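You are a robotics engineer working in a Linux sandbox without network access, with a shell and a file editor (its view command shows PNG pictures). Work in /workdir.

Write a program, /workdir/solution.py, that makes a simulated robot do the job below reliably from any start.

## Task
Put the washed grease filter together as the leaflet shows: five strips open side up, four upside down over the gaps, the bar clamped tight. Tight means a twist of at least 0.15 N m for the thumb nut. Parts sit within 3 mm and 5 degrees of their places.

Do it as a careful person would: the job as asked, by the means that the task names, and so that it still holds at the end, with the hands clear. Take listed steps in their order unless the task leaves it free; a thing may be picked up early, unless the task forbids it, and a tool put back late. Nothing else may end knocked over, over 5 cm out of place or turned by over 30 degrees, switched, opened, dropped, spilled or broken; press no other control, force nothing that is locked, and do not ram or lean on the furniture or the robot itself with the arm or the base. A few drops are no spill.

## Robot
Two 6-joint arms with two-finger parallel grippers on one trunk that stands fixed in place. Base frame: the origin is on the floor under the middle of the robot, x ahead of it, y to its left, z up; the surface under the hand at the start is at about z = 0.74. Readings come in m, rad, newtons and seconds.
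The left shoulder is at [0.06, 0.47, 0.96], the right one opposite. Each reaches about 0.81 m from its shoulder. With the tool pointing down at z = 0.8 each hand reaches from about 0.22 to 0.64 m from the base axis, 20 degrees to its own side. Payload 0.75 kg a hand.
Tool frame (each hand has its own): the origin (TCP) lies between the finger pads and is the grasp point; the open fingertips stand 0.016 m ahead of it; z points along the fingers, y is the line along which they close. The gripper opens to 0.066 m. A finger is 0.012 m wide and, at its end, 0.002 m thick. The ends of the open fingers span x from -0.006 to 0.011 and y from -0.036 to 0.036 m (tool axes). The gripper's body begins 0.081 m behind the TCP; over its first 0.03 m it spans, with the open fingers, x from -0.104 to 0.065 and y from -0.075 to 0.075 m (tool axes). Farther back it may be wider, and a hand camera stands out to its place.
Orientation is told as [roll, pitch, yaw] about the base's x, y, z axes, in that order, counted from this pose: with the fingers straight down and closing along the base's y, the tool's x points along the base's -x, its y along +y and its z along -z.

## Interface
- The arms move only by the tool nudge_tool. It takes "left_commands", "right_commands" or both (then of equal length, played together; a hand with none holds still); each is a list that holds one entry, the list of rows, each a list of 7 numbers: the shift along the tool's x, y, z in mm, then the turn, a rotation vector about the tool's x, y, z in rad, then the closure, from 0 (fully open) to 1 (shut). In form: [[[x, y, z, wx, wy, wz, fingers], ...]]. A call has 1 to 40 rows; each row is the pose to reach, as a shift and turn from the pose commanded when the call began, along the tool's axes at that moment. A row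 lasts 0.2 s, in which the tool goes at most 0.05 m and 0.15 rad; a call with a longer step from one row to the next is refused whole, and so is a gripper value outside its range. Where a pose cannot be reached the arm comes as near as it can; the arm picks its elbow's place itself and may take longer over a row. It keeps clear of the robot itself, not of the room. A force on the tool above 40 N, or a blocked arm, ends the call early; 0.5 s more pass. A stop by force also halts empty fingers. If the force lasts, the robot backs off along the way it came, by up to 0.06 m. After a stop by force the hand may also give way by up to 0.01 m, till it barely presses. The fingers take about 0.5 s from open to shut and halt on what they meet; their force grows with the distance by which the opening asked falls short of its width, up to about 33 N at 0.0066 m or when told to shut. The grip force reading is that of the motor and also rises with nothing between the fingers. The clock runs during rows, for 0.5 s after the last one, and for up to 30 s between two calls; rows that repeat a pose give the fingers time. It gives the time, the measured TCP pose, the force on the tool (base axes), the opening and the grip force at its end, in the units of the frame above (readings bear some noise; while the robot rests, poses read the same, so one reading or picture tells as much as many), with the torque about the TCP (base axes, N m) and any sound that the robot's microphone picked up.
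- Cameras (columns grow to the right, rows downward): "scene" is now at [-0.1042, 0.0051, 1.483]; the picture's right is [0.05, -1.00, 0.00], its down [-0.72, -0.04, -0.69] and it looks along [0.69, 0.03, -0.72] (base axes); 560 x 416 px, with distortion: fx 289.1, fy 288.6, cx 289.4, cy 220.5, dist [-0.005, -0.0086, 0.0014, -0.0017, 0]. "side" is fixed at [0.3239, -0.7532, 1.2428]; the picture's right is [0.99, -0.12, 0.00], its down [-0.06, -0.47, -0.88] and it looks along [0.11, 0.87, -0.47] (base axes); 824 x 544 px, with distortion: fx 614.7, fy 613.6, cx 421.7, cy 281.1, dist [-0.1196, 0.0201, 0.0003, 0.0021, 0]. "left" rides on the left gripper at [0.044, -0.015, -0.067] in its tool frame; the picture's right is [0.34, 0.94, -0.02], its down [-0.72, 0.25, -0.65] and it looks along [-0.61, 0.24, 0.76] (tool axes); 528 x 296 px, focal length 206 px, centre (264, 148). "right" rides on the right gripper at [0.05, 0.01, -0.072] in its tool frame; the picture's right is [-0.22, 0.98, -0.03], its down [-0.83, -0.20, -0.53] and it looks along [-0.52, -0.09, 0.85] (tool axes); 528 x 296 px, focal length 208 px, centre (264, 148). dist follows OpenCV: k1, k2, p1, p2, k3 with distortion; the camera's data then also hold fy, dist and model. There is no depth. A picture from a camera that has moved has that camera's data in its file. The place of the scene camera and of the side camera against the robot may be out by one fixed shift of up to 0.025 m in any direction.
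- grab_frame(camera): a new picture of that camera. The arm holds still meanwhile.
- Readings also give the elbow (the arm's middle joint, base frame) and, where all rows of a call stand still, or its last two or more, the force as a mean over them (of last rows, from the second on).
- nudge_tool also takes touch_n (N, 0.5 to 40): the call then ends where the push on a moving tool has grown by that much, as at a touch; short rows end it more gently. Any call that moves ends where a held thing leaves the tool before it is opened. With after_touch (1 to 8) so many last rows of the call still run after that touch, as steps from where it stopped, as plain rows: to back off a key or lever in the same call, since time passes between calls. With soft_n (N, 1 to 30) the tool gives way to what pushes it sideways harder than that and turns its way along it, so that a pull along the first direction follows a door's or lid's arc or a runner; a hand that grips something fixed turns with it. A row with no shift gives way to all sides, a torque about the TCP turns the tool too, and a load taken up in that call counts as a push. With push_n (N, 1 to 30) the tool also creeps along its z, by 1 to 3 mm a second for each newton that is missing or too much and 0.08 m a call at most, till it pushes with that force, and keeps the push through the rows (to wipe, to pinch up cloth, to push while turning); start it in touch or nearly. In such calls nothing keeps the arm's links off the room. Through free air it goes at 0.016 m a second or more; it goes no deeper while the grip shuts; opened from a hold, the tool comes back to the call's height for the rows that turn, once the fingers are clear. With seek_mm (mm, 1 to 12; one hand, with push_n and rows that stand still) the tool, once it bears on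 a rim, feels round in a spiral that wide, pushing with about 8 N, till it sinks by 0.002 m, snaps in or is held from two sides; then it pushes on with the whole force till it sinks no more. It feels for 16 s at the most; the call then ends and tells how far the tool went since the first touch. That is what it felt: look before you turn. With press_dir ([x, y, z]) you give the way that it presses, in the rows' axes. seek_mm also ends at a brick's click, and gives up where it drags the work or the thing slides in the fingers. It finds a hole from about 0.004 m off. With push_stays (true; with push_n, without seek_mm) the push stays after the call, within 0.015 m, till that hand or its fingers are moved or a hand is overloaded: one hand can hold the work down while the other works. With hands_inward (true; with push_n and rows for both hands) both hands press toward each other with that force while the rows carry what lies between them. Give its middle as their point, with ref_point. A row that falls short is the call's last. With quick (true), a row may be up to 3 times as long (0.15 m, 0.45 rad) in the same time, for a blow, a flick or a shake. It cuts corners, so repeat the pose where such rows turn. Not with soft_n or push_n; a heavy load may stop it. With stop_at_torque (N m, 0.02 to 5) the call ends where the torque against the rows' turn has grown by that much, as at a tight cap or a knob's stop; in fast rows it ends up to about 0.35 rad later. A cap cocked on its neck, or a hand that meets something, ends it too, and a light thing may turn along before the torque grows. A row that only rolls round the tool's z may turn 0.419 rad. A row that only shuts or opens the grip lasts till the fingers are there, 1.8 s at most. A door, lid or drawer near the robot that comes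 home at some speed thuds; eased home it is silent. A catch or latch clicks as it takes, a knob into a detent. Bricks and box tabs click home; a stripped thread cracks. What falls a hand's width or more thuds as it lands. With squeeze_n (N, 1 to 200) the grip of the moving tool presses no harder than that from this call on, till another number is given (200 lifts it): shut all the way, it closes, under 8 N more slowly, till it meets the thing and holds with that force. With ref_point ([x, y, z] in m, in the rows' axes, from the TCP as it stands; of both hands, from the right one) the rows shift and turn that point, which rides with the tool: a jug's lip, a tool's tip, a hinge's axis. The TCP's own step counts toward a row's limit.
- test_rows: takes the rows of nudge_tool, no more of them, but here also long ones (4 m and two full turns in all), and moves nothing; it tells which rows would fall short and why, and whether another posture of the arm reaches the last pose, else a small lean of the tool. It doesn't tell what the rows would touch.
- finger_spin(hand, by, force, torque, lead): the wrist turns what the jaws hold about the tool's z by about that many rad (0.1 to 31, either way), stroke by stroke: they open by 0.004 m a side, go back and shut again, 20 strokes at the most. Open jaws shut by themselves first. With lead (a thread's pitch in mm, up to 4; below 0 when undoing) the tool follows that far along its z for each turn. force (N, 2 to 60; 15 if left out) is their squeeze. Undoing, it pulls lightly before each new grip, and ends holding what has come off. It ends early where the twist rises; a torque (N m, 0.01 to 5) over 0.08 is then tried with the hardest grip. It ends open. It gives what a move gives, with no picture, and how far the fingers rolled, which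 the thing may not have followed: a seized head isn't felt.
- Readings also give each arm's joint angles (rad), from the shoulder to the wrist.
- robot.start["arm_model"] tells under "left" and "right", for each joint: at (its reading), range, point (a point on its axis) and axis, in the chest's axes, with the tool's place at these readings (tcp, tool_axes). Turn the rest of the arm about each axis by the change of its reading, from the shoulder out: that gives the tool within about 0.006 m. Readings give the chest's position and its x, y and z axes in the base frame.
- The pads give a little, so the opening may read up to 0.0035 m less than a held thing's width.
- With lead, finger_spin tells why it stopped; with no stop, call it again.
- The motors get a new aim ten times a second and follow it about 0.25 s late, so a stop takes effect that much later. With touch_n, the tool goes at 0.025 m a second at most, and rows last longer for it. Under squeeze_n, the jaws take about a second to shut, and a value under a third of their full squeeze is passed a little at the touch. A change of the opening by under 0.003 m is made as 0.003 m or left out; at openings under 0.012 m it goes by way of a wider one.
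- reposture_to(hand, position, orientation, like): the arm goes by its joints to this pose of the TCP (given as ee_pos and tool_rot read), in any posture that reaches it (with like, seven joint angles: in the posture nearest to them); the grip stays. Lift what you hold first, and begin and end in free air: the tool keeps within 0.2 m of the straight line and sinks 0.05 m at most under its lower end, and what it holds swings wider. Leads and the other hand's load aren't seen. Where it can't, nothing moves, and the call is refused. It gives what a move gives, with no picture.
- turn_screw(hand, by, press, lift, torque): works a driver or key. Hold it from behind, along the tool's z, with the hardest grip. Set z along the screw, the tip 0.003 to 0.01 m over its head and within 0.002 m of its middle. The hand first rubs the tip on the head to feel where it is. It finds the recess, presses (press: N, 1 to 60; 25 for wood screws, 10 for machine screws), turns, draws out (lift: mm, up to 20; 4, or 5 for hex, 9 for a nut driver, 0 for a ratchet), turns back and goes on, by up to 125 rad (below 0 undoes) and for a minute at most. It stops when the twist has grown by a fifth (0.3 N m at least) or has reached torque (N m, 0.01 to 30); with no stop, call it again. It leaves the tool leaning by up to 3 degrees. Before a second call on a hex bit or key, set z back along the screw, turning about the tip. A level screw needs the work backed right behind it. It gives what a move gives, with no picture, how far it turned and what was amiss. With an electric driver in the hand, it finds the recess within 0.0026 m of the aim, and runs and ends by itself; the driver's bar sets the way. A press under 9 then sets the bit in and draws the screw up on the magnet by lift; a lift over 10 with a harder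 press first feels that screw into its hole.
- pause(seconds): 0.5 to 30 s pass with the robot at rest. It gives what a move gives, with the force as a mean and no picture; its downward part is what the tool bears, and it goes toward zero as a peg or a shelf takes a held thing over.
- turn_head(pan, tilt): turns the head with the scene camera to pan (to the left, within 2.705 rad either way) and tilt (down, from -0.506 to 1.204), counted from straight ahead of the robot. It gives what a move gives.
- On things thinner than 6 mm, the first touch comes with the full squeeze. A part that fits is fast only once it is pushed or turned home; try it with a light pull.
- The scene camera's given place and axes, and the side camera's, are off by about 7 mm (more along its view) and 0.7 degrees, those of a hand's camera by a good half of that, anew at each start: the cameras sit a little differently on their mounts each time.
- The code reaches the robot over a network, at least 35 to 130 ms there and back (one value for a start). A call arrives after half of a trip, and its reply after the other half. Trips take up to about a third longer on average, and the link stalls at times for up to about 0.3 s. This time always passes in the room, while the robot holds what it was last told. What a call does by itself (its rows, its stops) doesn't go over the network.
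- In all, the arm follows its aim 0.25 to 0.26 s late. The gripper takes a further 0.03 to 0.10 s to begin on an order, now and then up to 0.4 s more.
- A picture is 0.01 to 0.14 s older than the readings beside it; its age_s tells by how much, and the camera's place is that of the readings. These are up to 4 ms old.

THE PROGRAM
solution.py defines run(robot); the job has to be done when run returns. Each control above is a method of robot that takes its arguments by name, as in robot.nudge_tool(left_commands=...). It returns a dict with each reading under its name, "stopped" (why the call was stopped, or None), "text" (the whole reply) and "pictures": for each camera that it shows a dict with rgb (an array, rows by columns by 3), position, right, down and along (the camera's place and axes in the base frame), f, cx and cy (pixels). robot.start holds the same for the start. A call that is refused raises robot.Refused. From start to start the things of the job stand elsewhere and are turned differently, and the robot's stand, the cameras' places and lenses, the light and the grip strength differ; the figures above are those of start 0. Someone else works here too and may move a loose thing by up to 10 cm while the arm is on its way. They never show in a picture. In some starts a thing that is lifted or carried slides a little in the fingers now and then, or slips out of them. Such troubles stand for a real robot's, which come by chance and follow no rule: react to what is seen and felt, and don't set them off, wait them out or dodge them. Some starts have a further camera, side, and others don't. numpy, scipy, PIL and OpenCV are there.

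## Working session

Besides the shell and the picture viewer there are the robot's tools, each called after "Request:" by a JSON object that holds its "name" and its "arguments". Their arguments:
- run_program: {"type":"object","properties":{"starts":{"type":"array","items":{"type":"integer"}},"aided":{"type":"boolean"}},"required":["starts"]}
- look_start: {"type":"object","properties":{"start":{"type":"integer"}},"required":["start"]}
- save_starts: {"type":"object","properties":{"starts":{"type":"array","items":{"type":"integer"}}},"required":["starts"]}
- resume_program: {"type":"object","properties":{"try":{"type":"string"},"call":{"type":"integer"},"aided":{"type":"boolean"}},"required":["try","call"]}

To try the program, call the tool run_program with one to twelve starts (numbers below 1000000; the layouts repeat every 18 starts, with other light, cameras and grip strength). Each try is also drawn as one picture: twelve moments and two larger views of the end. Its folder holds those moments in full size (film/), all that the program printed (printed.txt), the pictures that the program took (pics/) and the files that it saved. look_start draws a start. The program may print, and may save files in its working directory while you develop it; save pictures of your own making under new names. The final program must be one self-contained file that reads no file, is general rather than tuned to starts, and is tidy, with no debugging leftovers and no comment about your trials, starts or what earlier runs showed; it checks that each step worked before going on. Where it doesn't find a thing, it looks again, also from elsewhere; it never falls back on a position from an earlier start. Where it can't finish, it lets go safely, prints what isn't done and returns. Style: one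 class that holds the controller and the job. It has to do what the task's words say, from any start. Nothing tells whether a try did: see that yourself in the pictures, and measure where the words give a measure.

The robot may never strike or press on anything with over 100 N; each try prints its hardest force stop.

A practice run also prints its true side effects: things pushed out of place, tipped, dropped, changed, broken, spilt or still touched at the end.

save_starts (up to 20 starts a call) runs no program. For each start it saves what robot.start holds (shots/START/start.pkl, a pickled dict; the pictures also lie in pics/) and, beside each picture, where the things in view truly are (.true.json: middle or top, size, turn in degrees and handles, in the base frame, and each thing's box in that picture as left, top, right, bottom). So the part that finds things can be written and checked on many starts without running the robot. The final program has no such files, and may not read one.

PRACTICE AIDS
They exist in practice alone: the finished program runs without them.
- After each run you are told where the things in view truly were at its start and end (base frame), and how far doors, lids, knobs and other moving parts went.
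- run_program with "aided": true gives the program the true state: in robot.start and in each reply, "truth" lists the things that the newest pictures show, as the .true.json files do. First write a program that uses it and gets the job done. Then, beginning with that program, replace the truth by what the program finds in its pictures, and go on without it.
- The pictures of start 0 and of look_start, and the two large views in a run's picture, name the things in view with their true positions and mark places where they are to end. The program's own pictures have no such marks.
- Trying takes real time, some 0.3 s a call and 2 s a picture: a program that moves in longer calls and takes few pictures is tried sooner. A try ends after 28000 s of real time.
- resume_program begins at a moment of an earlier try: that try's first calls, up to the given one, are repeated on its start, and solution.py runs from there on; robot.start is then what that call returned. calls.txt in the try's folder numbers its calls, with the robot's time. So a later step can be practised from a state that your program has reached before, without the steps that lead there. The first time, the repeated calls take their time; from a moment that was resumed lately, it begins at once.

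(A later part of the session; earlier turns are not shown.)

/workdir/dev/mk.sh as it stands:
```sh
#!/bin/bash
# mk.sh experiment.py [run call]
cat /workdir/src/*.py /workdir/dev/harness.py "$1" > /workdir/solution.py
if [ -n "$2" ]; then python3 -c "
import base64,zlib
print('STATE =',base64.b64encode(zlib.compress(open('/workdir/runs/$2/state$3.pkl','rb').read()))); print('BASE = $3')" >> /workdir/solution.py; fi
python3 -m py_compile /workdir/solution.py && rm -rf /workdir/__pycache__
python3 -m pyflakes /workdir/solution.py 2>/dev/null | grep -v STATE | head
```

```bash
cd /workdir; cat src/g_handle.py; sed -n 345,503p src/a_geometry.py
```

```text
    # ------------------------------------------------------------ handling

    def inspect(self, hand, part, grasp):
        """Looks at a loose part from aside and from just above; tells if it has hardly moved."""
        was, shoulder = middle(part), self.arms[hand].chain.points[1]
        aside = part.pose[:3, 1] * np.sign(part.pose[:3, 1] @ (shoulder - was))
        yaw = np.arctan2(-aside[1], -aside[0])
        views = self.tour(hand, [(was, 0.09 * aside + (0, 0, 0.18), yaw)])
        self.travel(hand, shift(z=0.04) @ part.pose @ grasp.approach)
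        views.append(self.look(hand))
        self.relocate(views, part)
        proof = min(part.proof * right_way_up(views, part),
                    0.1 + support(views[-1:], part.shape, part.pose, self.around(part)))
        DEBUG('   found', ERR(self, part), '%.2f %.2f' % (part.proof, proof), 'moved %.1f' % (norm(middle(part) - was) * 1000))  #D
        if proof < 0.5 or not self.rests(part) or self.overlaps(part):
            self.phantoms.append((part.kind.name, was))
            self.parts = self.things(self.frame, part)
            raise Setback(f"the {part.kind.name} isn't where it was")
        return norm(middle(part) - was) < 0.006

    def grip(self, hand, part, grasp):
        """Goes down round a part and grips it."""
        arm, goal = self.arms[hand], part.pose @ grasp.approach
        above = part.pose @ shift(z=grasp.depth + 0.008) @ grasp.approach
        arm.closure = 1 - grasp.opening / OPEN
        self.follow(hand, line(self.tool(hand), above))
        self.settle(hand, above, (0.0012, 0.0012, 0.003))
        self.follow(hand, line(above, goal, 0.005))
        DEBUG('   down', ((self.tool(hand) - goal)[:3, 3] * 1000).round(1))  #D
        if (self.tool(hand) - goal)[2, 3] > 0.004:
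            raise Setback(f"the fingers didn't get down round the {part.kind.name}")
        self.set_gap(hand, 0)
        DEBUG('   gap %.1f of %.1f' % (self.gap(hand) * 1000, grasp.width * 1000), self.reading[hand + '_grasp_force'])  #D
        if not -0.005 < self.gap(hand) - grasp.width < 0.003:
            self.phantoms.append((part.kind.name, middle(part)))
            raise Setback(f"the fingers didn't close on the {part.kind.name}")
        arm.part, arm.grasp, arm.refuge = part, grasp, self.tool(hand)
        part.shape = part.kind.shape
        arm.hold = inverse(self.tool(hand)) @ goal @ inverse(grasp.pose)
        arm.hold[1, 3] = inverse(grasp.pose)[1, 3]

    def grip_on_frame(self, hand, part, grasp):
        """Grips the frame or what is fast on it, after a look from just above."""
        self.travel(hand, shift(z=0.04) @ part.pose @ grasp.pose)
        self.track_frame(self.look_with_both(), 0.004)
        self.grip(hand, part, grasp)

    def let_go(self, hand):
        arm = self.arms[hand]
        arm.part = None
        self.set_gap(hand, arm.grasp.opening - 0.001)
        self.follow(hand, line(self.tool(hand), backed_off(self.tool(hand), 0.035), 0.005))
        arm.closure = 0.0

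    def check_hold(self, hand, views):
        """Sees how the part lies in the hand, also if it has slid there."""
        arm, part, tool = self.arms[hand], self.arms[hand].part, self.tool(hand)
        for view in views:
            view.pose = tool @ inverse(view.tools[hand]) @ view.pose
        slack = np.diag([0.0012, 0.0007, 0.0015, 0.004 + 0.8 * arm.grasp.width, 0.05, 0.01])
        root = adjoint(inverse(arm.hold) @ shift(*TIP)) @ slack
        guesses = [(tool @ arm.hold, root * factors)
                   for factors in (1, (5, 1, 3, 3, 3, 1), (13, 1, 2, 1, 1, 1))]
        DUMP(self, hand, views)  #D
        proof, part.pose = best_fit(views, part.shape, guesses, self.things(part), 0.04)
        DEBUG('   hold %.2f' % proof, (to_vector(shift(*-TIP) @ inverse(self.tool(hand)) @ part.pose @ inverse(arm.hold) @ shift(*TIP)) * 1000).round(1), ERR(self, part))  #D
        if proof < 0.42:
            raise Setback(f"the {part.kind.name} isn't seen in the hand")
        arm.hold = inverse(tool) @ part.pose

    def size_up(self, hand, seat, within):
        """Comes down to just over a seat and sees how the frame and the held part truly lie. The
        other hand looks while the part is high, so that its ends stand out from the frame."""
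        arm, other, place = self.arms[hand], OTHER[hand], self.seat_pose(seat)[:3, 3]
        tool, side = self.frame.pose @ within @ arm.grasp.pose, HANDS[other]
        hull = apply(arm.hold, np.concatenate(arm.part.shape.edges))
        low = apply(tool @ arm.hold, corners(arm.part.shape.bounds))[:, 2].min()
        tool = shift(z=place[2] + seat.depth + 0.01 - low) @ tool
        self.travel(hand, shift(z=0.05) @ tool)
        self.watch(other, place)
        own, views = [self.look(hand)], [self.look(other)]
        self.follow(hand, line(self.tool(hand), tool))
        own.append(self.look(hand))
        if seat.name == "bar":
            stud = apply(self.frame.pose, self.size * np.r_[side * FRAME.stud_x, 0, FRAME.stud_top])
            views += self.tour(other, [(stud, (x, side * y, z), side * yaw)
                                       for x, y, z, yaw in STUD_VIEWS])
        bare = [without(view, apply(view.tools[hand], hull)) for view in own + views]
        self.track_frame(bare)
        self.fit_frame(bare[:2], 0.001)
        DEBUG('   own', *self.note)  #D
        for view, clear in zip(views, bare[2:]):
            root = 3 * self.play(view, self.frame.pose)
            seen = refine([clear], self.frame.shape, self.frame.pose, root, self.lying())
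            view.pose = self.frame.pose @ inverse(seen.pose) @ view.pose
        self.check_hold(hand, own[1:] + views)

    def centre(self, hand, seat, tool):
        """Centres a strip in a seat that leaves it play, and lets it go. The fingers go to their
        place open and shut there, low on its walls so that they can't roll it over. Holding on,
        the arm would strain and spring aside afterwards."""
        arm = self.arms[hand]
        arm.part = None
        self.set_gap(hand, arm.grasp.opening)
        height = apply(tool, TIP)[2] - self.seat_pose(seat)[2, 3]
        self.settle(hand, shift(z=0.003 - height) @ tool, (0.004, 0.0005, 0.003))
        self.set_gap(hand, 0)
        DEBUG('   shut %.1f of %.1f' % (self.gap(hand) * 1000, arm.grasp.width * 1000), self.reading[hand + '_contact_force'])  #D
        self.let_go(hand)

    def seek(self, hand, seat):
        """Feels for the stud with the nut that bears on it. Lets go if it went on, and tells so."""
        arm = self.arms[hand]
        self.send(hand, [arm.command] * 2, may_stop=True, push_n=8, seek_mm=4)
        DEBUG(self.reading['text'].split('head pan')[1], ((self.tool(hand) @ arm.hold - self.seat_pose(seat))[:3, 3] * 1000).round(1), self.reading[hand + '_contact_force'])  #D
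        arm.command = self.read_pose(hand)
        if (self.tool(hand) @ arm.hold - self.seat_pose(seat))[2, 3] < 0.004:
            arm.part = None
            self.set_gap(hand, arm.grasp.opening, may_stop=True)
        self.withdraw(hand)
        return arm.part is None

    def lower(self, hand, way, lag):
        """Takes the held part along a way into its seat, and tells whether it went all the way."""
        arm = self.arms[hand]
        ends = apply(arm.hold, 0.8 * arm.part.shape.bounds * (1, 0, 0))
        self.settle(hand, way[0], (0.0008, 0.0008, 0.002), ends)
        for stage, limit in ((way[1:-1], lag), (line(way[-2], way[-1], 0.004), 0.006)):
            self.follow(hand, stage)
            DEBUG('   in', ((self.tool(hand) - stage[-1])[:3, 3] * 1000).round(1), self.reading[hand + '_contact_force'])  #D
            if (self.tool(hand) - stage[-1])[2, 3] > min(limit, 0.006):
                return False
        return True

    def insert(self, hand, seat, within):
        """Lowers the held part into its seat; if it catches, looks again and wiggles it in."""
        arm = self.arms[hand]
        for attempt, (slip, wiggle) in enumerate(INSERTIONS):
            self.size_up(hand, seat, within)
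            goal = self.frame.pose @ within
            ways = [goal @ way_in(seat.depth, tilt, slip, wiggle) @ inverse(arm.hold)
                    for tilt in ((-1, 1) if "strip" in seat.name else (0,))]
            ways = [way for way in ways
                    if all(self.posture(hand, way[k], FULL_REACH) is not None for k in (0, -1))]
            if not ways:
                raise Setback(f"the {seat.name} has turned too far in the fingers")
            ways.sort(key=lambda way: max(stretch(arm.chain, way[0]), 0.56) + 0.02 * way[0, 2, 2])
            if self.lower(hand, ways[attempt // 2 % len(ways)], 0.0038 + wiggle):
                if seat.name == "upper strip":
                    return self.centre(hand, seat, goal @ inverse(arm.hold))
                return self.let_go(hand)
            if seat.name == "nut" and self.seek(hand, seat):
                return None
        raise Setback(f"the {seat.name} won't go into its place")

    def lay_down(self, hand, tool):
        """Sets the held part down with the tool at this pose."""
        arm = self.arms[hand]
        self.travel(hand, shift(z=0.015) @ tool)
        self.follow(hand, line(self.tool(hand), shift(z=-0.002) @ tool, 0.004))
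        arm.part.pose = tool @ arm.hold
        self.let_go(hand)

    def slide_frame(self, hand, goal):
        arm = self.arms[hand]
        self.follow(hand, line(self.tool(hand), goal @ inverse(arm.hold), 0.006))
        self.move_frame_to(level_at(self.tool(hand) @ arm.hold, self.level))
        self.let_go(hand)
        self.track_frame(self.look_over(hand, self.frame.pose[:3, 3]), 0.008)

    def look_over(self, hand, place):
        """Pictures of a place on the frame, from two sides and from where the other hand is."""
        target, side = (place + self.frame.pose[:3, 3]) / 2, HANDS[hand]
        views = self.tour(hand, [(target, (-0.12, 0.0, 0.2), 0.0),
                                 (target, (-0.03, 0.13 * side, 0.21), 0.0)])
        return views + [self.look(OTHER[hand])]

    def review(self, views):
        """Checks the fitted parts that are on top or just under the bar; one that doesn't sit well
        counts as loose, and so does what lies on it."""
        filled = [seat for seat in self.seats if seat.part]
        top = filled[-1].name if filled else None
        for seat in filled:
            if seat.turned or seat.name not in (("upper strip", top) if top == "bar" else (top,)):
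                continue
            part, place = seat.part, self.seat_pose(seat)
            guesses = [(place, np.diag([0.001, 0.002, 0.0005, 0.01, 0.005, 0.02])),
                       (shift(z=0.007) @ place, np.diag([0.003, 0.003, 0.005, 0.06, 0.08, 0.03]))]
            part.proof, part.pose = best_fit(views, part.shape, guesses, self.things(part), 0.07)
            play = 0.004 if seat.name != "upper strip" else 0.0027 if top == "bar" else 0.0016
            offset = inverse(place) @ part.pose
            if part.proof < 0.45:
                seat.part, self.parts = None, self.things(self.frame, part)
            elif abs(offset[1, 3]) > play or not self.lies_in(part, seat):
                seat.part, part.shape = None, part.kind.whole
            elif self.stages() and self.stages()[0][0].pose[2, 3] < seat.pose[2, 3]:
                seat.part = None
            DEBUG('   seated' if seat.part else '   UNSEATED', '%.2f' % part.proof, (to_vector(offset) * 1000).round(1), TRUE(self, seat))  #D

    def hand_over(self, move):
        """Passes the held strip to the other hand, in which it lies on another side."""
        giver, taker, strip = move.hand, move.onward.hand, move.onward.part
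        grasp = Record(**{**vars(move.onward.grasp), "opening": move.onward.grasp.width + 0.014})
        self.park(taker)
        self.travel(giver, move.goal @ move.grasp.pose)
        self.check_hold(giver, [self.look(giver)])
        strip.pose = move.part.pose @ inverse(move.goal) @ strip.pose
        self.travel(taker, backed_off(strip.pose @ grasp.pose, 0.06))
        guess = strip.pose, spread(0.002, 0.0015, 0.01, 0.02)
        proof, strip.pose = best_fit([self.look(taker)], strip.shape, [guess], (), 0)
        DEBUG('   taker %.2f' % proof, (to_vector(inverse(guess[0]) @ strip.pose) * 1000).round(1), ERR(self, strip))  #D
        if proof < 0.42:
            raise Setback("the strip to be turned isn't seen between the hands")
        self.grip(taker, strip, grasp)
        self.arms[taker].refuge = move.onward.goal @ grasp.pose
        self.parts = self.things(self.frame, move.part) + [strip]
        self.let_go(giver)
        self.park(giver)

    def relay(self, move):
        """Takes a part to another spot on the board, through both hands if it is to be turned."""
        self.grip(move.hand, move.part, move.grasp)
        if move.onward:
            self.hand_over(move)
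            move = move.onward
        hand, part, arm = move.hand, move.part, self.arms[move.hand]
        arm.refuge = move.goal @ move.grasp.pose
        self.travel(hand, shift(z=0.055) @ arm.refuge)
        self.check_hold(hand, self.look_with_both())
        tool = move.goal @ inverse(arm.hold)
        self.lay_down(hand, arm.refuge if self.posture(hand, tool, FULL_REACH) is None else tool)
        part.pose, part.relays = move.goal, part.relays + 1

    def fit(self, move):
        """Puts a part into its seat, or centres one that is there, and sees how it sits."""
        hand, part, seat = move.hand, move.part, move.seat
        within = inverse(self.frame.pose) @ move.goal
        if self.lies_in(part, seat):
            self.track_frame([self.look(hand)])
            self.grip(hand, part, move.grasp)
            goal = max((self.seat_pose(seat) @ turning for turning in part.kind.turns),
                       key=lambda goal: goal[:3, 0] @ part.pose[:3, 0])
            self.centre(hand, seat, goal @ move.grasp.pose)
        else:
            self.grip(hand, part, move.grasp)
            self.insert(hand, seat, within)
        seat.part, part.pose = part, self.seat_pose(seat)
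        views = self.look_over(hand, move.goal[:3, 3])
        self.track_frame(views)
        self.review(views)

    def make(self, move):
        hand, part, seat, grasp = move.hand, move.part, move.seat, move.grasp
        DEBUG('MOVE', part.kind.name, hand, 'cost %.1f lean %.2f' % (move.cost, move.grasp.lean), (apply(move.grasp.pose, TIP) * 1000).round(), 'seat %.0f' % (seat.pose[0, 3] * 1000) if seat else move.goal[:2, 3], 'call', len(self.robot.log)); SAVE(self)  #D
        self.watch(OTHER[hand], move.goal[:3, 3], part.pose @ grasp.pose, move.goal @ grasp.pose)
        if part is not self.frame and not self.inspect(hand, part, grasp):
            return
        self.mishaps.append(wrist_of(part.pose @ grasp.pose))
        if part is self.frame:
            self.grip_on_frame(hand, part, grasp)
            self.slide_frame(hand, move.goal)
        elif seat is None:
            self.relay(move)
        else:
            self.fit(move)
        self.mishaps.pop()
    """Points on the fingers' silhouette and its directions, with the finger to one same side."""
    points, directions = [], []
    for side in (-1, 1):
        path = np.array([(-21.1, 5.5, -39.9), (-1.2, 0, 16), (8.4, 0, 16), (8.4, 2.2, 16),
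                         (14.7, 15.5, -14.9)])
        path = (path / 1000 + (0, gap / 2, 0)) * (1, side, 1)
        for a, b, count in zip(path, path[1:], (30, 8, 0, 24)):
            points += [a + (b - a) * t for t in np.linspace(0.12, 0.9, count)]
            directions += [side * unit(a - b)] * count
    return np.array(points), np.array(directions)


def lattice(solid, spacing):
    counts = np.int32((solid[1] - solid[0]) / spacing) + 2
    return np.stack(np.meshgrid(*map(np.linspace, *solid, counts), indexing="ij"), -1).reshape(-1, 3)


@functools.cache
def hand_points(gap):
    """Points on a hand's surface, the fingertips' first."""
    points = [(TIP[0] + x, side * (gap / 2 + y), TIP[2] - back)
              for back in (0, 0.003, 0.006, 0.009, 0.012, 0.016, 0.02, 0.026, 0.034, 0.045, 0.06)
              for x in (-0.0048 - 0.36 * back, 0, 0.0048 + 0.21 * back)
              for y in (0, 0.0022 + 0.43 * back) for side in (-1, 1)]
    return np.concatenate([points, *(lattice(hull[[0, -1]], 0.04) for hull in body_hulls())])


def distances(points, pose, solids):
    """How far points are from the nearest of some boxes; below nought inside."""
    local = np.moveaxis(apply(inverse(pose), points), -1, 0)
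    outside = ([np.abs(x - (a + b) / 2) - (b - a) / 2 for x, a, b in zip(local, *solid)]
               for solid in solids)
    return np.min([np.max(sides, axis=0) for sides in outside], axis=0)


def placed(poses, points):
    """The points as each of many poses places them."""
    poses = np.asarray(poses)
    return points @ poses[..., :3, :3].swapaxes(-1, -2) + poses[..., None, :3, 3]


def footprint(shape, spacing=0.016):
    return lattice(shape.bounds * (1, 1, 0), spacing)[::2]


def outline(thing):
    return apply(thing.pose, footprint(thing.shape))


def middle(thing):
    return apply(thing.pose, thing.shape.bounds.mean(0))


def ground_gap(points, thing):
    """The least distance, seen from above, of each row of points from a thing."""
    column = thing.shape.bounds + [[0, 0, -1], [0, 0, 1]]
    return distances(points, level_at(thing.pose, 0.75), [column]).min(-1)


def walls_cross(strip, other):
    """Whether two strips cut through each other, even with one of them moved up or aside a little."""
    walls = np.concatenate([lattice(solid, (0.02, 0.0007, 0.0007)) for solid in strip.shape.solids])
    nudges = [shift(*(aside * strip.pose[:3, 1] * (1, 1, 0) + (0, 0, 0.0025)))
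              for aside in np.linspace(-0.003, 0.003, 5)]
    return (distances(placed(nudges @ strip.pose, walls), other.pose, other.shape.solids)
            < 0).any(1).all()


def grasps_at(places, depths, headings, width, slants=(), spare=0.0075):
    """Tool poses in a part's axes, with the fingertips some depth under a place. Where the hand
    comes in at a sideways slant, the part squares up to the fingers as they close."""
    attitudes = [(lean, 0) for lean in (0, -0.16, 0.16, -0.32, 0.32, -0.48, 0.48, -0.68, 0.68)]
    attitudes += [(0, roll) for slant in slants for roll in (-slant, slant)]
    grasps = []
    for (x, y, top, cost), depth, angle in itertools.product(places, depths, headings):
        place = shift(x, y, top - depth) @ turn(z=angle)
        for lean, roll in attitudes:
            if depth - abs(roll) * width / 2 < 0.003:
                continue
            tool = turn(y=lean) @ DOWN @ shift(*-TIP)
            grasps.append(Record(
                pose=place @ tool, approach=place @ turn(x=roll) @ tool, lean=lean, depth=depth,
                width=width, opening=width + spare,
                cost=cost + 7 * lean ** 2 + 1.2 * (depth < depths[0]) + COST.slant * bool(roll)))
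    return grasps


def kinds_of(size):
    """For each kind of part its shape, its grasps and the turns that leave it as it is."""
    half, full = (0, np.pi), np.arange(16) * np.pi / 8

    def along_strip(y, cost, top=2 * STRIP.z):
        return [(size * x, size * y, size * top, cost + 900 * x * x)
                for x in np.arange(-3, 4) * 0.015]

    across = grasps_at(along_strip(0, 0), (0.011, 0.007), half, size * STRIP.width, (0.2, 0.42))
    by_wall = grasps_at(along_strip(-STRIP.y, COST.pinch) + along_strip(STRIP.y, COST.pinch),
                        (0.011, 0.007), half, 0.0013, (0.35,), 0.0112)
    on_edge = grasps_at(along_strip(0, 0, 2 * STRIP.y), (0.014, 0.0055), half,
                        size * 2 * STRIP.z, (0.3,), 0.01)
    by_grip = grasps_at([(size * x, 0, size * BAR.grip_top, 3000 * x * x)
                         for x in np.arange(-2, 3) * 0.01],
                        (0.016, 0.01), half, size * 2 * BAR.grip_y, (0.3,), 0.01)
    by_rim = grasps_at([(0, 0, size * NUT.top, 0)], (0.01, 0.006), full, size * 2 * NUT.r,
                       spare=0.011)
    by_end = grasps_at([(size * side * FRAME.stud_x, size * y, size * FRAME.top, 200 * y * y)
                        for side in (-1, 1) for y in (-0.07, -0.05, -0.03, 0.03, 0.05, 0.07)],
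                       (0.0062,), (-np.pi / 2, np.pi / 2), size * (FRAME.x - FRAME.inner_x))
    return {name: Record(name=name, shape=shape, grasps=grasps, turns=[turn(z=a) for a in turns],
                         whole=strip_shape(size, ROLLS[name]) if name in ROLLS else shape,
                         costs=np.array([grasp.cost for grasp in grasps]),
                         wrists=np.array([wrist_of(grasp.pose) for grasp in grasps]),
                         hands=np.array([apply(g.approach, hand_points(g.opening))
                                         for g in grasps]))
            for name, shape, grasps, turns in (
                ("lower strip", strip_shape(size, 0), across + by_wall, half),
                ("upper strip", strip_shape(size, np.pi, top_only=True), across, half),
                ("tipped strip", strip_shape(size, np.pi / 2), on_edge, (0,)),
                ("bar", bar_shape(size), by_grip, half),
                ("nut", nut_shape(size), by_rim, full),
                ("frame", frame_shape(size), by_end, (0,)))}


def open_side(kind, pose):
    return (pose @ turn(x=ROLLS[kind.name]))[:3, 2]


def keeps_to(kind, pose, end):
    """For each grasp of a part, how far the fingers and the hand stay out along x, or against it."""
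    tools = [pose @ grasp.pose for grasp in kind.grasps]
    return (end * placed(tools, np.array([(0, 0, 0), (0, 0, -0.1)]))[..., 0]).min(1)


def way_in(depth, tilt, slip, wiggle):
    """A part's poses on its way into a seat, in the seat's axes. A strip is tilted one way or the
    other: it dips one end in and slips that up to the wall, so that the other end goes clear."""
    marks = np.cumsum([0, 3, 13 if wiggle else 3, 3, 2])
    courses = ((-slip - 0.002, -slip - 0.002, slip, slip, 0),
               (0.01, 0, -0.001, -0.01, -0.01) if tilt else (0.005, 0, -0.003, -0.007, -0.008),
               (0.07, 0.07, 0.07, 0.05, 0.05), wiggle * np.array([0, 0.4, 1, 0, 0]))
    way = []
    for k in range(marks[-1] + 1):
        x, z, pitch, radius = (np.interp(k, marks, course) for course in courses)
        way.append(shift(tilt * x if tilt else radius * np.cos(k), radius * np.sin(k), depth + z)
                   @ turn(y=tilt * pitch))
    return np.array(way + [shift(z=-0.002)])


def seats_of(size):
    """The parts' places in the frame in the leaflet's order, and how deep each goes in."""
    rows = (("lower strip", np.arange(-2, 3) * PITCH, FRAME.lower, FRAME.top),
            ("upper strip", np.arange(-1.5, 2) * PITCH, FRAME.upper, FRAME.top),
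            ("bar", [0], FRAME.bar, FRAME.stud_top),
            ("nut", [-FRAME.stud_x, FRAME.stud_x], FRAME.thread, FRAME.stud_top))
    return [Record(name=name, depth=size * (mouth - z), part=None, turned=0.0, twist=0.0,
                   pose=shift(size * x, 0, size * z) @ turn(z=np.pi / 2 * ("strip" in name)))
            for name, places, z, mouth in rows for x in places]
```

```bash
cat /tmp/b2.txt; ps aux | grep t18 | head -3; cd /workdir; cat dev/e3.py dev/e2.py dev/e6.py
```

```text
022_16_0000f 132s min 0.66 BAD l 0.66 e[5, 4, -6] 0/23; MISS rip 23
022_17_0000f 85s min 0.65 BAD l 0.65 e[4, 1, 1] 27/0; MISS rip 0
027_0_0603d 15s min 0.76 ok b 0.76 10/11
027_10_0641d 121s min 0.70 ok t 0.70 90/90
027_10_0802d 127s min 0.69 ok t 0.69 90/90
027_12_0612d 135s min 0.67 ok t 0.67 87/90
027_2_0681d 134s min 0.60 BAD t 0.60 e[-1, -25, 7] 95/0; MISS rip 161; MISS nut 11
027_3_1062d 97s min 0.59 ok n 0.71 23/22; ok u 0.59 152/150
027_3_1394d 100s min 0.66 ok u 0.71 152/152; ok n 0.71 23/21; ok u 0.66 155/150
027_3_1480s 94s min 0.57 ok n 0.73 23/21; ok u 0.61 164/162; BAD u 0.57 e[1, -6, -1] 175/154; MISS rip 154
027_8_0781d 12s min 0.57 ok n 0.57 34/33
agent    10249  0.0  0.0   4320  2664 ?        S    06:33   0:00 grep t18
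MAX_SETBACKS = 4
class _Stop(BaseException): pass
def main(r):
    J = LOAD(r); J.arms['left'].part = J.arms['right'].part = None
    plan = J.plan_next
    def until():
        if not any(J.missing(p.kind.name) < 0 or p.pose[2, 3] > J.level + 0.002 for p in J.loose()) and len(J.parts) == 12: raise _Stop
        return plan()
    J.plan_next = until
    try: J.run()
    except _Stop: FINAL(J)
MAX_SETBACKS=8
def main(r):
    J=r.job=FilterAssembly(r); J.run(); FINAL(J); print('\n'*1+' '*2500)
MAX_SETBACKS = 26
import sys as _sys
class _Stop(BaseException): pass
def main(r):
    seed = int(abs(r.start['left_ee_pos'][0] * 1e4) + abs(r.start['right_ee_pos'][1] * 1e8) + r.start['pictures']['left']['rgb'].sum())
    rng = np.random.default_rng(seed); J = r.job = FilterAssembly(r); st = Record(drops=0, bad=0, by={})
    mode = MODES[seed % len(MODES)]; print('MODE', mode)
    plain = r.__getattr__('nudge_tool')
    def nudge(**kw):
        hand = 'left' if 'left_commands' in kw else 'right'; arm = J.arms[hand]; rows = kw[hand + '_commands'][0]
        if arm.part is not None and _sys._getframe(3).f_code.co_name == 'travel' and len(rows) > 7 and _sys._getframe(5).f_code.co_name != 'free_hands':
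            name = arm.part.kind.name; p, most = mode.get(name.split()[0], (0, 0))
            if st.by.get(name, 0) < most and rng.random() < p * len(rows):
                j = rng.integers(5 if J.tool(hand)[2, 3] < J.level + 0.06 else 1, len(rows) - 1); st.by[name] = st.by.get(name, 0) + 1
                rows = [row[:6] + [row[6] if k < j else 1 - (arm.grasp.width + 0.004) / OPEN] for k, row in enumerate(rows[:j + 4])]
                plain(**{hand + '_commands': [rows]}); o = dict(plain(**{hand + '_commands': [[[0] * 6 + [1]] * 2]}))
                o['stopped'] = 'INJECTED drop of ' + name; st.bad = -1
                return o
        return plain(**kw)
    r.nudge_tool = nudge
    attempt = J.attempt
    def counted(*steps):
        ok = attempt(*steps); st.bad += not ok
        if st.bad > 3: raise _Stop
        return ok
    J.attempt = counted
    try: J.run()
    except _Stop: print('Not done: GAVE UP')
    FINAL(J); print('\n' + ' ' * 2500)
MODES = [dict(lower=(0.012, 3), upper=(0.02, 6), bar=(0.02, 2), nut=(0.02, 3)), dict(upper=(0.03, 8), bar=(0.02, 2), nut=(0.02, 3)), dict(bar=(0.04, 4), nut=(0.04, 7))]
```

```bash
cd /workdir; ls runs | tail -30; ls runs/027_start10 | head -50; bash dev/mk.sh dev/e3.py 027_start10 641; cat dev/harness.py | head -120
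```

```text
023_start7
024_start16
025_start16
026_start100
026_start101
026_start102
026_start103
026_start104
026_start105
026_start106
026_start107
026_start108
026_start109
026_start110
026_start111
027_start0
027_start10
027_start11
027_start12
027_start13
027_start14
027_start17
027_start2
027_start3
027_start5
027_start8
027_start9
028_start13
029_start13
030_start10
cal.pkl
calls.txt
film
film.png
hold137.pkl
hold163.pkl
hold188.pkl
hold213.pkl
hold240.pkl
hold284.pkl
hold312.pkl
hold334.pkl
hold448.pkl
hold626.pkl
hold888.pkl
hold910.pkl
log.pkl
pics
printed.txt
solution.py
state1018.pkl
state1023.pkl
state1098.pkl
state1107.pkl
state1182.pkl
state1193.pkl
state122.pkl
state147.pkl
state174.pkl
state198.pkl
state223.pkl
state252.pkl
state268.pkl
state299.pkl
state316.pkl
state353.pkl
state366.pkl
state433.pkl
state452.pkl
state463.pkl
state529.pkl
state542.pkl
state613.pkl
state630.pkl
state641.pkl
state712.pkl
state718.pkl
state790.pkl
state802.pkl
state874.pkl


# ======== dev harness
import pickle as _pk, time as _tm, traceback as _tb
np.set_printoptions(precision=2, suppress=True, linewidth=200)
DEBUG = print
class _Logged:
    def __init__(s, robot):
        s.r = robot; s.start = robot.start; s.Refused = robot.Refused; s.last = robot.start; s.tag = ''
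        s.file = open('log.pkl', 'wb'); _pk.dump(dict(robot.start, tag='start'), s.file); s.log = [0]; s.truth = robot.start.get('truth'); s.job = None
    def __getattr__(s, name):
        if name == 'tf': raise AttributeError(name)
        def call(**kw):
            o = getattr(s.r, name)(**kw)
            if 't' in o: s.last = o
            if name == 'grab_frame' and o.get('truth') is not None: s.truth = o['truth']
            d = {k: v for k, v in s.last.items() if k not in ('pictures', 'arm_model')}; d.update(o); d.update(tag=s.tag, call=name, kw=kw)
            _pk.dump(d, s.file); s.file.flush(); s.log.append(0); return o
        return call
def run(robot):
    r = _Logged(robot); t0 = _tm.time(); c0 = _tm.process_time()
    try:
        main(r)
    except BaseException:
        print(_tb.format_exc())
    if r.job is not None: _pk.dump((r.job.arms, r.job.size, r.job.frame, r.job.level), open('cal.pkl', 'wb'))
    print('calls', len(r.log), 'rss', __import__('resource').getrusage(0).ru_maxrss // 1000, 'real %.0f cpu %.0f robot %.0f' % (_tm.time() - t0, _tm.process_time() - c0, r.last['t']))
_NAMES = {'tipped strip': 'baffle strip', 'lower strip': 'baffle strip', 'upper strip': 'baffle strip', 'bar': 'clamp bar', 'nut': 'thumb nut', 'frame': 'filter frame'}
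def ERR(J, p):
    """estimate minus truth, both relative to the frame, mm in base axes"""
    tr = J.robot.truth
    if not tr: return ''
    f = [t for t in tr if t['name'] == 'filter frame']
    if f: J.robot.tf = f[0]
    f = J.robot.tf if hasattr(J.robot, 'tf') else J.robot.start['truth'][0]
    c = apply(p.pose, (0, 0, p.kind.shape.bounds[1, 2] / 2))
    T = [t for t in tr + J.robot.start['truth'] if t['name'] == _NAMES.get(p.kind.name, 'baffle strip' if 'strip' in p.kind.name else 'thumb nut')]
    t = min(T, key=lambda t: norm(c - t['centre']))
    e = c - J.frame.pose[:3, 3] - (t['centre'] - np.r_[f['centre'][:2], f['foot_top_z'][0]])
    return 'err %s tilt %.0f/%d' % ((e * 1000).round(1), np.degrees(np.arccos(min(1, p.pose[2, 2]))), t['tilt'])
def TRUE(J, seat):
    """true offset of the nearest part from its seat, in frame axes (mm), z = centre over the frame's foot"""
    tr = J.robot.truth
    if not tr or not hasattr(J.robot, 'tf'): return ''
    f = J.robot.tf; F = shift(*f['centre'][:2], f['foot_top_z'][0]) @ turn(z=heading(J.frame.pose))
    T = [t for t in tr if t['name'] == _NAMES[seat.name] and (seat.name != 'upper strip' or t['tilt'] > 90)]
    if not T: return ''
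    t = min(T, key=lambda t: norm(apply(inverse(F), t['centre']) - seat.pose[:3, 3]))
    return 'TRUE %s' % ((apply(inverse(F), t['centre']) - seat.pose[:3, 3] * (1, 1, 0)) * 1000).round(1)
def SAVE(J):
    def slim(p): return Record(**{k: v for k, v in vars(p).items() if k not in ('kind', 'shape', 'picks', 'name')}, name=p.kind.name)
    idx = lambda p: None if p is None else [q is p for q in J.things()].index(True)
    st = dict(arms={h: Record(**dict(vars(a), part=idx(a.part))) for h, a in J.arms.items()}, size=J.size, level=J.level, board=J.board,
              things=[slim(p) for p in J.things()], seats=[(idx(s.part), (s.turned, s.twist)) for s in J.seats])
    _pk.dump(st, open('state%d.pkl' % (len(J.robot.log) - 1 + getattr(J, 'base', 0)), 'wb'))
def LOAD(r):
    import base64, zlib
    st = _pk.loads(zlib.decompress(base64.b64decode(STATE))); J = r.job = FilterAssembly.__new__(FilterAssembly); J.base = BASE; J.phantoms = []; J.mishaps = []
    J.robot, J.reading, J.arms, J.size, J.level, J.board = r, r.start, st['arms'], st['size'], st['level'], st['board']
    J.kinds, J.seats = kinds_of(J.size), seats_of(J.size); T = st['things']
    for p in T: p.kind = J.kinds[p.name]; p.shape = p.kind.shape
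    J.frame, J.parts = T[0], T[1:]
    for s, (i, d) in zip(J.seats, st['seats']): s.part, (s.turned, s.twist) = None if i is None else T[i], d or (0, 0)
    for a in J.arms.values(): a.part = None if a.part is None else T[a.part]
    return J
def FINAL(J):
    J.robot.turn_head(pan=0.0, tilt=0.9); tr = J.robot.grab_frame(camera='scene').get('truth')
    if not tr or not J.seats: return
    J.robot.tf = [t for t in tr if t['name'] == 'filter frame'][0]
    print('FINAL', ' '.join(TRUE(J, s)[5:].replace('  ', ' ') for s in J.seats[5:]), 'twists', np.round([s.twist for s in J.seats[-2:]], 2))
def DUMP(J, hand, views):
    a = J.arms[hand]
    _pk.dump(dict(hand=hand, poses=[v.pose for v in views], at=[v.at for v in views], hold=a.hold, grasp=a.grasp, tool=J.tool(hand), name=a.part.kind.name, frame=J.frame.pose),
             open('hold%d.pkl' % (len(J.robot.log) - 1), 'wb'))
```

Request:
{"name": "resume_program", "arguments": {"try": "027_start10", "call": 641, "aided": true}}

```text
start 10: the program ran to its end; ended at 2357 s after 573 calls; force stops 0; side effects: none; picture: runs/031_start10/film.png
truly, at the start (base frame, m): filter frame middle [0.429, 0.203, 0.785], turned -80.0 degrees; baffle strip middle [0.376, 0.368, 0.77], turned 100.0 degrees; baffle strip middle [0.377, 0.418, 0.77], turned 100.0 degrees; baffle strip middle [0.374, 0.473, 0.77], turned 104.0 degrees; baffle strip middle [0.456, 0.566, 0.77], turned -69.0 degrees; baffle strip middle [0.266, 0.59, 0.767], turned 123.0 degrees; baffle strip middle [0.456, 0.034, 0.77], turned -87.0 degrees; baffle strip middle [0.46, -0.034, 0.77], turned -81.0 degrees; baffle strip middle [0.478, -0.082, 0.77], turned -83.0 degrees; baffle strip middle [0.475, -0.149, 0.77], turned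 -70.0 degrees; clamp bar middle [0.304, 0.152, 0.775], turned 100.0 degrees; thumb nut middle [0.225, 0.427, 0.77], turned 44.0 degrees; thumb nut middle [0.517, -0.199, 0.758], turned -3.0 degrees; filter parts board middle [0.388, 0.196, 0.755], turned -80.0 degrees
truly, at the end (base frame, m): filter frame middle [0.421, 0.243, 0.785], turned -80.0 degrees; baffle strip middle [0.43, 0.194, 0.773], turned 100.0 degrees; baffle strip middle [0.413, 0.29, 0.773], turned 100.0 degrees; baffle strip middle [0.421, 0.242, 0.773], turned 100.0 degrees; baffle strip middle [0.404, 0.338, 0.773], turned -80.0 degrees; baffle strip middle [0.438, 0.147, 0.773], turned 100.0 degrees; baffle strip middle [0.426, 0.218, 0.781], turned -80.0 degrees; baffle strip middle [0.39, -0.037, 0.77], turned 99.0 degrees; baffle strip middle [0.418, 0.266, 0.781], turned -80.0 degrees; baffle strip middle [0.434, 0.172, 0.781], turned 99.0 degrees; clamp bar middle [0.304, 0.152, 0.775], turned 100.0 degrees; thumb nut middle [0.225, 0.427, 0.77], turned 44.0 degrees; thumb nut middle [0.517, -0.199, 0.758], turned -3.0 degrees; filter parts board middle [0.388, 0.196, 0.755], turned -80.0 degrees; leaflet middle [0.705, 0.185, 0.882], turned -78.0 degrees
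   down [-1.4 -0.9 -2.4]
   gap 30.7 of 31.1 32.8
   hold 0.87 [ -0.3  -0.3   1.6 -46.2 -53.9  -0.2] err [-2.  -0.3 -3.1] tilt 4/177
MOVE upper strip right cost 6.2 lean -0.32 [-15.   0.   5.] [0.44 0.03] call 452
   found err [-0.5 -0.2 -0.9] tilt 0/180 0.89 0.80 moved 4.4
   settle 2 [ 0.7  0.3 -0.3]
   down [-0.4 -1.2 -0.2]
   gap 30.4 of 31.1 33.3
   hold 0.81 [ 0.1  0.2  0.3  1.5 -8.7 -1.8] err [-0.6 -0.2 -1.3] tilt 1/179
MOVE upper strip left cost 0.1 lean 0.00 [0. 0. 5.] seat 24 call 469
   found err [-0.5  0.7 -1.2] tilt 0/180 0.89 0.80 moved 1.7
   settle 2 [ 1.  -0.3 -0.6]
   down [-0.3  0.4 -0.6]
   gap 30.2 of 31.1 32.7
   frame 0.65 317 [-0.1 -0.7 -0.9]
   own 158 [-0.1 -0.4  2.2]
   hold 0.82 [ -0.4  -0.5  -0.6 -20.7   5.2   0.9] err [-0.9  1.1  0.4] tilt 1/180
   settle 4 [ 0.2 -1.   1.2  0.1 -0.9  1.5]
   in [-0.1 -1.6  1.4] [-6.1, 1.7, 0.3]
   in [ 0.6 -1.5  2.6] [-7.8, 3.6, 4.1]
   settle 3 [0.8 0.1 0.6]
   shut 30.2 of 31.1 [0.0, 1.2, 4.6]
   frame 0.66 465 [-0.2  1.  -0.2]
   seated 0.89 [ 0.  -1.5 -0.5 -0.4  0.5 -8. ] TRUE [ 0.9 -1.2 20. ]
   seated 0.87 [-0.4  0.4 -0.5 -1.9  0.4 16.3] TRUE [-1.1 -0.8 20. ]
   seated 0.90 [ -1.7   0.1  -0.4 -24.3   7.2   4.2] TRUE [-1.2 -0.8 20. ]
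MOVE lower strip right cost 0.9 lean 0.00 [-29.   0.   5.] [0.39 0.01] call 504
   found err [-0.5  1.2 -1.5] tilt 0/0 0.77 0.77 moved 0.8
   settle 1 [ 0.9 -0.7 -0.4]
   down [ 0.6 -0.3 -0.9]
   gap 30.2 of 31.1 32.8
   hold 0.67 [  0.4   0.1   0.7  35.  -20.5   0.1] err [-0.9  0.8 -1. ] tilt 42/44
   taker 0.90 [-1.3 -0.1 -0.2 14.8 -0.2 18.1] err [-2.2  1.5 -0.9] tilt 47/44
   settle 3 [0.2 0.5 1.5]
   down [-1.1  0.3  2.6]
   gap 15.1 of 16.0 33.2
   hold 0.92 [ -2.9  -1.    2.   58.5 -25.8  -4.8] err [-3.5  0.2 -4. ] tilt 4/87
MOVE tipped strip left cost 0.9 lean 0.00 [29.  0. 16.] [ 0.39 -0.01] call 537
   found err [-0.9  0.2 -1.2] tilt 0/90 0.84 0.76 moved 3.6
   settle 1 [0.7 0.2 0.7]
   down [-0.4  0.1  1.7]
   gap 14.6 of 16.0 32.9
   hold 0.91 [  0.    1.3   1.4 -11.  -18.9   6.6] err [-1.2 -0.1 -2.2] tilt 44/132
   taker 0.85 [  0.7   1.5   0.5   0.2  -2.5 -10.3] err [-1.5  0.6 -0.8] tilt 46/131
   settle 5 [-0.3 -0.4 -0.4]
   down [ 0.6 -2.  -0.8]
   gap 30.7 of 31.1 33.5
   hold 0.88 [ -0.5  -0.2   0.8 -25.3 -69.5  -0.6] err [-0.5  1.6 -1.8] tilt 4/177
FINAL [ 0.9 -1.2 20. ] [-1.1 -0.8 20. ] [-1.2 -0.8 20. ] [-49.9 -0.8 20. ] [-70.5 130.4 14. ] [-323.7 -22.1  -3. ] [ 85.6 163.1  9. ] twists [0. 0.]
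calls 574 rss 347 real 1774 cpu 885 robot 2357
```

```bash
cd /workdir; grep -nE "MOVE|Setback|UNSEATED|at call|stock|SOUND" runs/031_start10/printed.txt | cut -c1-150
```

```text
2:   UNSEATED 0.84 [  0.1   2.7   3.7 220.5   9.4   4.9] 
4:stock
11:restock
18:MOVE tipped strip left cost 3.4 lean 0.00 [15.  0. 25.] [0.46 0.06] call 76
24:MOVE upper strip left cost 0.0 lean 0.00 [0. 0. 5.] seat -73 call 92
26:Setback: the upper strip isn't where it was
27:   at call 98
30:stock
37:restock
44:MOVE upper strip left cost 2.2 lean 0.00 [0. 0. 9.] [0.4  0.43] call 171
46:MOVE upper strip left cost 5.0 lean 0.00 [0. 0. 9.] [0.4  0.43] call 177
51:Setback: the fingers didn't close on the upper strip
52:   at call 186
55:stock
62:restock
69:MOVE tipped strip left cost 4.7 lean 0.00 [29.  0. 16.] [ 0.39 -0.01] call 259
80:MOVE upper strip left cost 0.8 lean 0.32 [0. 0. 5.] seat -73 call 291
82:Setback: the upper strip isn't where it was
83:   at call 297
86:stock
93:restock
100:MOVE upper strip right cost 5.3 lean 0.00 [0. 0. 5.] [ 0.33 -0.15] call 364
106:MOVE upper strip left cost 1.7 lean -0.48 [0. 0. 5.] seat -73 call 384
122:MOVE tipped strip left cost 0.9 lean 0.00 [29.  0. 16.] [ 0.39 -0.01] call 418
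133:MOVE upper strip right cost 6.2 lean -0.32 [-15.   0.   5.] [0.44 0.03] call 452
139:MOVE upper strip left cost 0.1 lean 0.00 [0. 0. 5.] seat 24 call 469
156:MOVE lower strip right cost 0.9 lean 0.00 [-29.   0.   5.] [0.39 0.01] call 504
167:MOVE tipped strip left cost 0.9 lean 0.00 [29.  0. 16.] [ 0.39 -0.01] call 537
```

```bash
cd /workdir; sed -n 1,140p runs/031_start10/printed.txt | cut -c1-170
```

```text
   refind [0.61 0.61 0.34 0.27 0.22 0.28 0.31]
   UNSEATED 0.84 [  0.1   2.7   3.7 220.5   9.4   4.9] 
   seated 0.85 [-0.5  0.4  0.3  0.6 -0.4  1.5] 
stock
   u 0.87 err [-0.3  0.2 -0.7] tilt 0/180
   b 0.85 err [-0.7  1.  -0. ] tilt 0/0
   n 0.85 err [ 1.1  0.1 -2. ] tilt 0/0
   n 0.74 err [-0.3  0.1 -0.2] tilt 0/0
   t 0.65 err [-1.2  0.7 -0.8] tilt 1/90
   u 0.55 err [-1.6  1.8  1.8] tilt 3/180
restock
   u 0.87 err [-0.3  0.2 -0.7] tilt 0/180
   b 0.85 err [-0.7  1.  -0. ] tilt 0/0
   n 0.85 err [ 1.1  0.1 -2. ] tilt 0/0
   n 0.76 err [-0.4  0.2 -0.2] tilt 0/0
   t 0.67 err [-1.2  0.5 -0.9] tilt 0/90
   u 0.54 err [-1.4  1.5  1.1] tilt 2/180
MOVE tipped strip left cost 3.4 lean 0.00 [15.  0. 25.] [0.46 0.06] call 76
   found err [-2.1  1.2 -1.5] tilt 2/90 0.85 0.77 moved 1.3
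   settle 1 [ 0.5 -1.  -0.9]
   down [-0.2 -1.4 -1.7]
   gap 15.6 of 16.0 33.0
   hold 0.76 [-0.5 -0.1 -1.7 26.   5.  -3.5] err [-1.7  0.   0.6] tilt 1/90
MOVE upper strip left cost 0.0 lean 0.00 [0. 0. 5.] seat -73 call 92
   found err [-0.8  6.4  3. ] tilt 1/154 0.53 0.48 moved 9.1
Setback: the upper strip isn't where it was
   at call 98
   refind [0.52 0.31 0.54 0.27 0.22 0.26 0.25]
   seated 0.80 [-0.3  0.4 -0.2  0.1  0.3  2.6] TRUE [-0.3 -1.9 20. ]
stock
   u 0.88 err [-0.8  0.4 -0.8] tilt 0/180
   b 0.86 err [-0.9  1.1  0.1] tilt 0/0
   n 0.84 err [ 0.5  0.2 -1.7] tilt 0/0
   n 0.74 err [-0.7  0.3 -0.2] tilt 0/0
   t 0.76 err [-0.5  0.4 -0.6] tilt 0/90
   u 0.59 err [-3.7  5.9  6.3] tilt 9/154
restock
   u 0.88 err [-0.8  0.4 -0.8] tilt 0/180
   b 0.86 err [-0.9  1.1  0.1] tilt 0/0
   n 0.84 err [ 0.5  0.2 -1.7] tilt 0/0
   n 0.75 err [-0.9  0.3 -0.1] tilt 0/0
   t 0.76 err [-0.5  0.4 -0.6] tilt 0/90
   u 0.58 err [-3.7  5.6  7. ] tilt 12/154
MOVE upper strip left cost 2.2 lean 0.00 [0. 0. 9.] [0.4  0.43] call 171
   found err [-1.4  8.5 -1.9] tilt 14/154 0.63 0.57 moved 9.6
MOVE upper strip left cost 5.0 lean 0.00 [0. 0. 9.] [0.4  0.43] call 177
   found err [-1.   8.4 -2.4] tilt 14/154 0.58 0.52 moved 0.7
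   settle 3 [0.6 1.3 1.5]
   down [-0.7 -5.4  2.3]
   gap 19.2 of 31.1 33.5
Setback: the fingers didn't close on the upper strip
   at call 186
   refind [0.6  0.6  0.32 0.32 0.21 0.26 0.24]
   seated 0.87 [-0.3  0.5 -0.1  0.4  1.6 15.1] TRUE [ 5.  -0.8 20. ]
stock
   u 0.87 err [-0.6  0.2 -1. ] tilt 0/180
   b 0.84 err [-0.8  0.8  0.1] tilt 0/0
   n 0.84 err [ 0.7  0.1 -1.7] tilt 0/0
   n 0.75 err [-0.5 -0.  -0.3] tilt 0/0
   t 0.78 err [-0.3  0.1 -0.7] tilt 0/90
   t 0.65 err [-1.6  1.5  0.7] tilt 9/90
restock
   u 0.87 err [-0.6  0.2 -1. ] tilt 0/180
   b 0.84 err [-0.8  0.8  0.1] tilt 0/0
   n 0.84 err [ 0.7  0.1 -1.7] tilt 0/0
   n 0.73 err [-0.6 -0.1 -0.2] tilt 0/0
   t 0.78 err [-0.3  0.1 -0.7] tilt 0/90
   t 0.66 err [-1.9  1.4  0.5] tilt 10/90
MOVE tipped strip left cost 4.7 lean 0.00 [29.  0. 16.] [ 0.39 -0.01] call 259
   found err [-2.6  0.2 -0.4] tilt 3/90 0.73 0.65 moved 1.7
   settle 1 [ 0.1  0.4 -1. ]
   down [-1.2 -0.9  0.2]
   gap 13.8 of 16.0 32.9
   hold 0.93 [  0.    1.8   3.4 -98.4 -61.   11.1] err [-3.   1.6 -9.1] tilt 39/30
   taker 0.48 [-1.3  4.3 -1.2 -0.8  2.8  8.8] err [-4.5  4.2 -6.6] tilt 51/30
   settle 2 [-0.1 -0.2  1. ]
   down [-0.5  0.1 -0.2]
   gap 33.5 of 31.1 33.2
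   hold 0.74 [ -2.6   0.1   5.  -19.8 -87.3   6.9] err [ -1.1   1.9 -15.9] tilt 6/11
MOVE upper strip left cost 0.8 lean 0.32 [0. 0. 5.] seat -73 call 291
   found err [ 4.5  2.6 -1. ] tilt 0/0 0.69 0.29 moved 4.6
Setback: the upper strip isn't where it was
   at call 297
   refind [0.61 0.61 0.31 0.32 0.28 0.27 0.21]
   seated 0.86 [-0.3  0.4 -0.1 -1.   1.  15.9] TRUE [-1.1 -0.9 20. ]
stock
   u 0.88 err [-0.5  0.5 -0.8] tilt 0/180
   n 0.85 err [ 0.9  0.6 -1.7] tilt 0/0
   b 0.85 err [-0.8  1.2  0.1] tilt 0/0
   n 0.72 err [-0.2  0.3 -0.2] tilt 0/0
   t 0.78 err [-0.1  0.5 -0.5] tilt 0/90
   l 0.76 err [-0.2  0.9 -1.1] tilt 0/0
restock
   u 0.88 err [-0.5  0.5 -0.8] tilt 0/180
   n 0.85 err [ 0.9  0.6 -1.7] tilt 0/0
   b 0.85 err [-0.8  1.2  0.1] tilt 0/0
   n 0.74 err [-0.6  0.3 -0.2] tilt 0/0
   t 0.78 err [-0.1  0.5 -0.5] tilt 0/90
   l 0.76 err [-0.2  0.9 -1.1] tilt 0/0
MOVE upper strip right cost 5.3 lean 0.00 [0. 0. 5.] [ 0.33 -0.15] call 364
   found err [-0.9  0.5 -0.9] tilt 0/180 0.88 0.79 moved 0.4
   settle 3 [ 0.8  1.  -0.3]
   down [-0.5  1.  -0.7]
   gap 30.2 of 31.1 33.2
   hold 0.88 [-0.4  0.3 -0.5 14.3  5.4 -0.5] err [-1.4  0.4 -0.2] tilt 1/179
MOVE upper strip left cost 1.7 lean -0.48 [0. 0. 5.] seat -73 call 384
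   found err [-2.   0.3 -2.4] tilt 3/180 0.89 0.80 moved 3.3
   settle 2 [-0.8 -0.3 -1.8]
   down [-3.2 -0.1 -1.1]
   gap 30.4 of 31.1 33.1
   frame 0.60 289 [ 0.1  0.1 -1.6]
   own 154 [ 0.   0.3 -1.2]
   hold 0.84 [-0.4 -0.8 -1.1 -1.7  4.2 -1.4] err [-0.3 -1.1 -0.3] tilt 0/177
   settle 3 [-1.  -0.3 -0.9 -0.9 -0.5 -0.5]
   in [-0.9  0.5 -1.3] [3.4, -3.3, -1.2]
   in [0.7 0.  2.5] [0.4, -0.1, 7.0]
   settle 3 [-0.2  0.4 -0.1]
   shut 30.4 of 31.1 [1.2, -1.5, 4.4]
   frame 0.63 511 [-0.1  0.1  2.8]
   seated 0.87 [-0.1 -1.3 -0.3 -5.6  0.9 -6.8] TRUE [ 0.9 -1.2 20. ]
   seated 0.88 [-0.3  0.7 -0.  -3.1  0.3 16. ] TRUE [-1.1 -0.9 20. ]
MOVE tipped strip left cost 0.9 lean 0.00 [29.  0. 16.] [ 0.39 -0.01] call 418
   found err [-0.4  0.2 -1.2] tilt 0/90 0.85 0.76 moved 1.1
   settle 4 [-0.2 -0.3  1.3]
   down [-0.7 -1.1  0.9]
   gap 14.3 of 16.0 33.6
   hold 0.90 [  0.    1.6   1.2 -19.7 -18.    6.9] err [-1.  -1.  -2.1] tilt 44/131
   taker 0.85 [ 0.6  2.1  0.3  0.1 -2.3 -6.6] err [-1.4  0.3 -0.3] tilt 46/131
   settle 2 [-1.3 -0.1 -1.1]
   down [-1.4 -0.9 -2.4]
   gap 30.7 of 31.1 32.8
   hold 0.87 [ -0.3  -0.3   1.6 -46.2 -53.9  -0.2] err [-2.  -0.3 -3.1] tilt 4/177
MOVE upper strip right cost 6.2 lean -0.32 [-15.   0.   5.] [0.44 0.03] call 452
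   found err [-0.5 -0.2 -0.9] tilt 0/180 0.89 0.80 moved 4.4
   settle 2 [ 0.7  0.3 -0.3]
   down [-0.4 -1.2 -0.2]
   gap 30.4 of 31.1 33.3
   hold 0.81 [ 0.1  0.2  0.3  1.5 -8.7 -1.8] err [-0.6 -0.2 -1.3] tilt 1/179
MOVE upper strip left cost 0.1 lean 0.00 [0. 0. 5.] seat 24 call 469
   found err [-0.5  0.7 -1.2] tilt 0/180 0.89 0.80 moved 1.7
```

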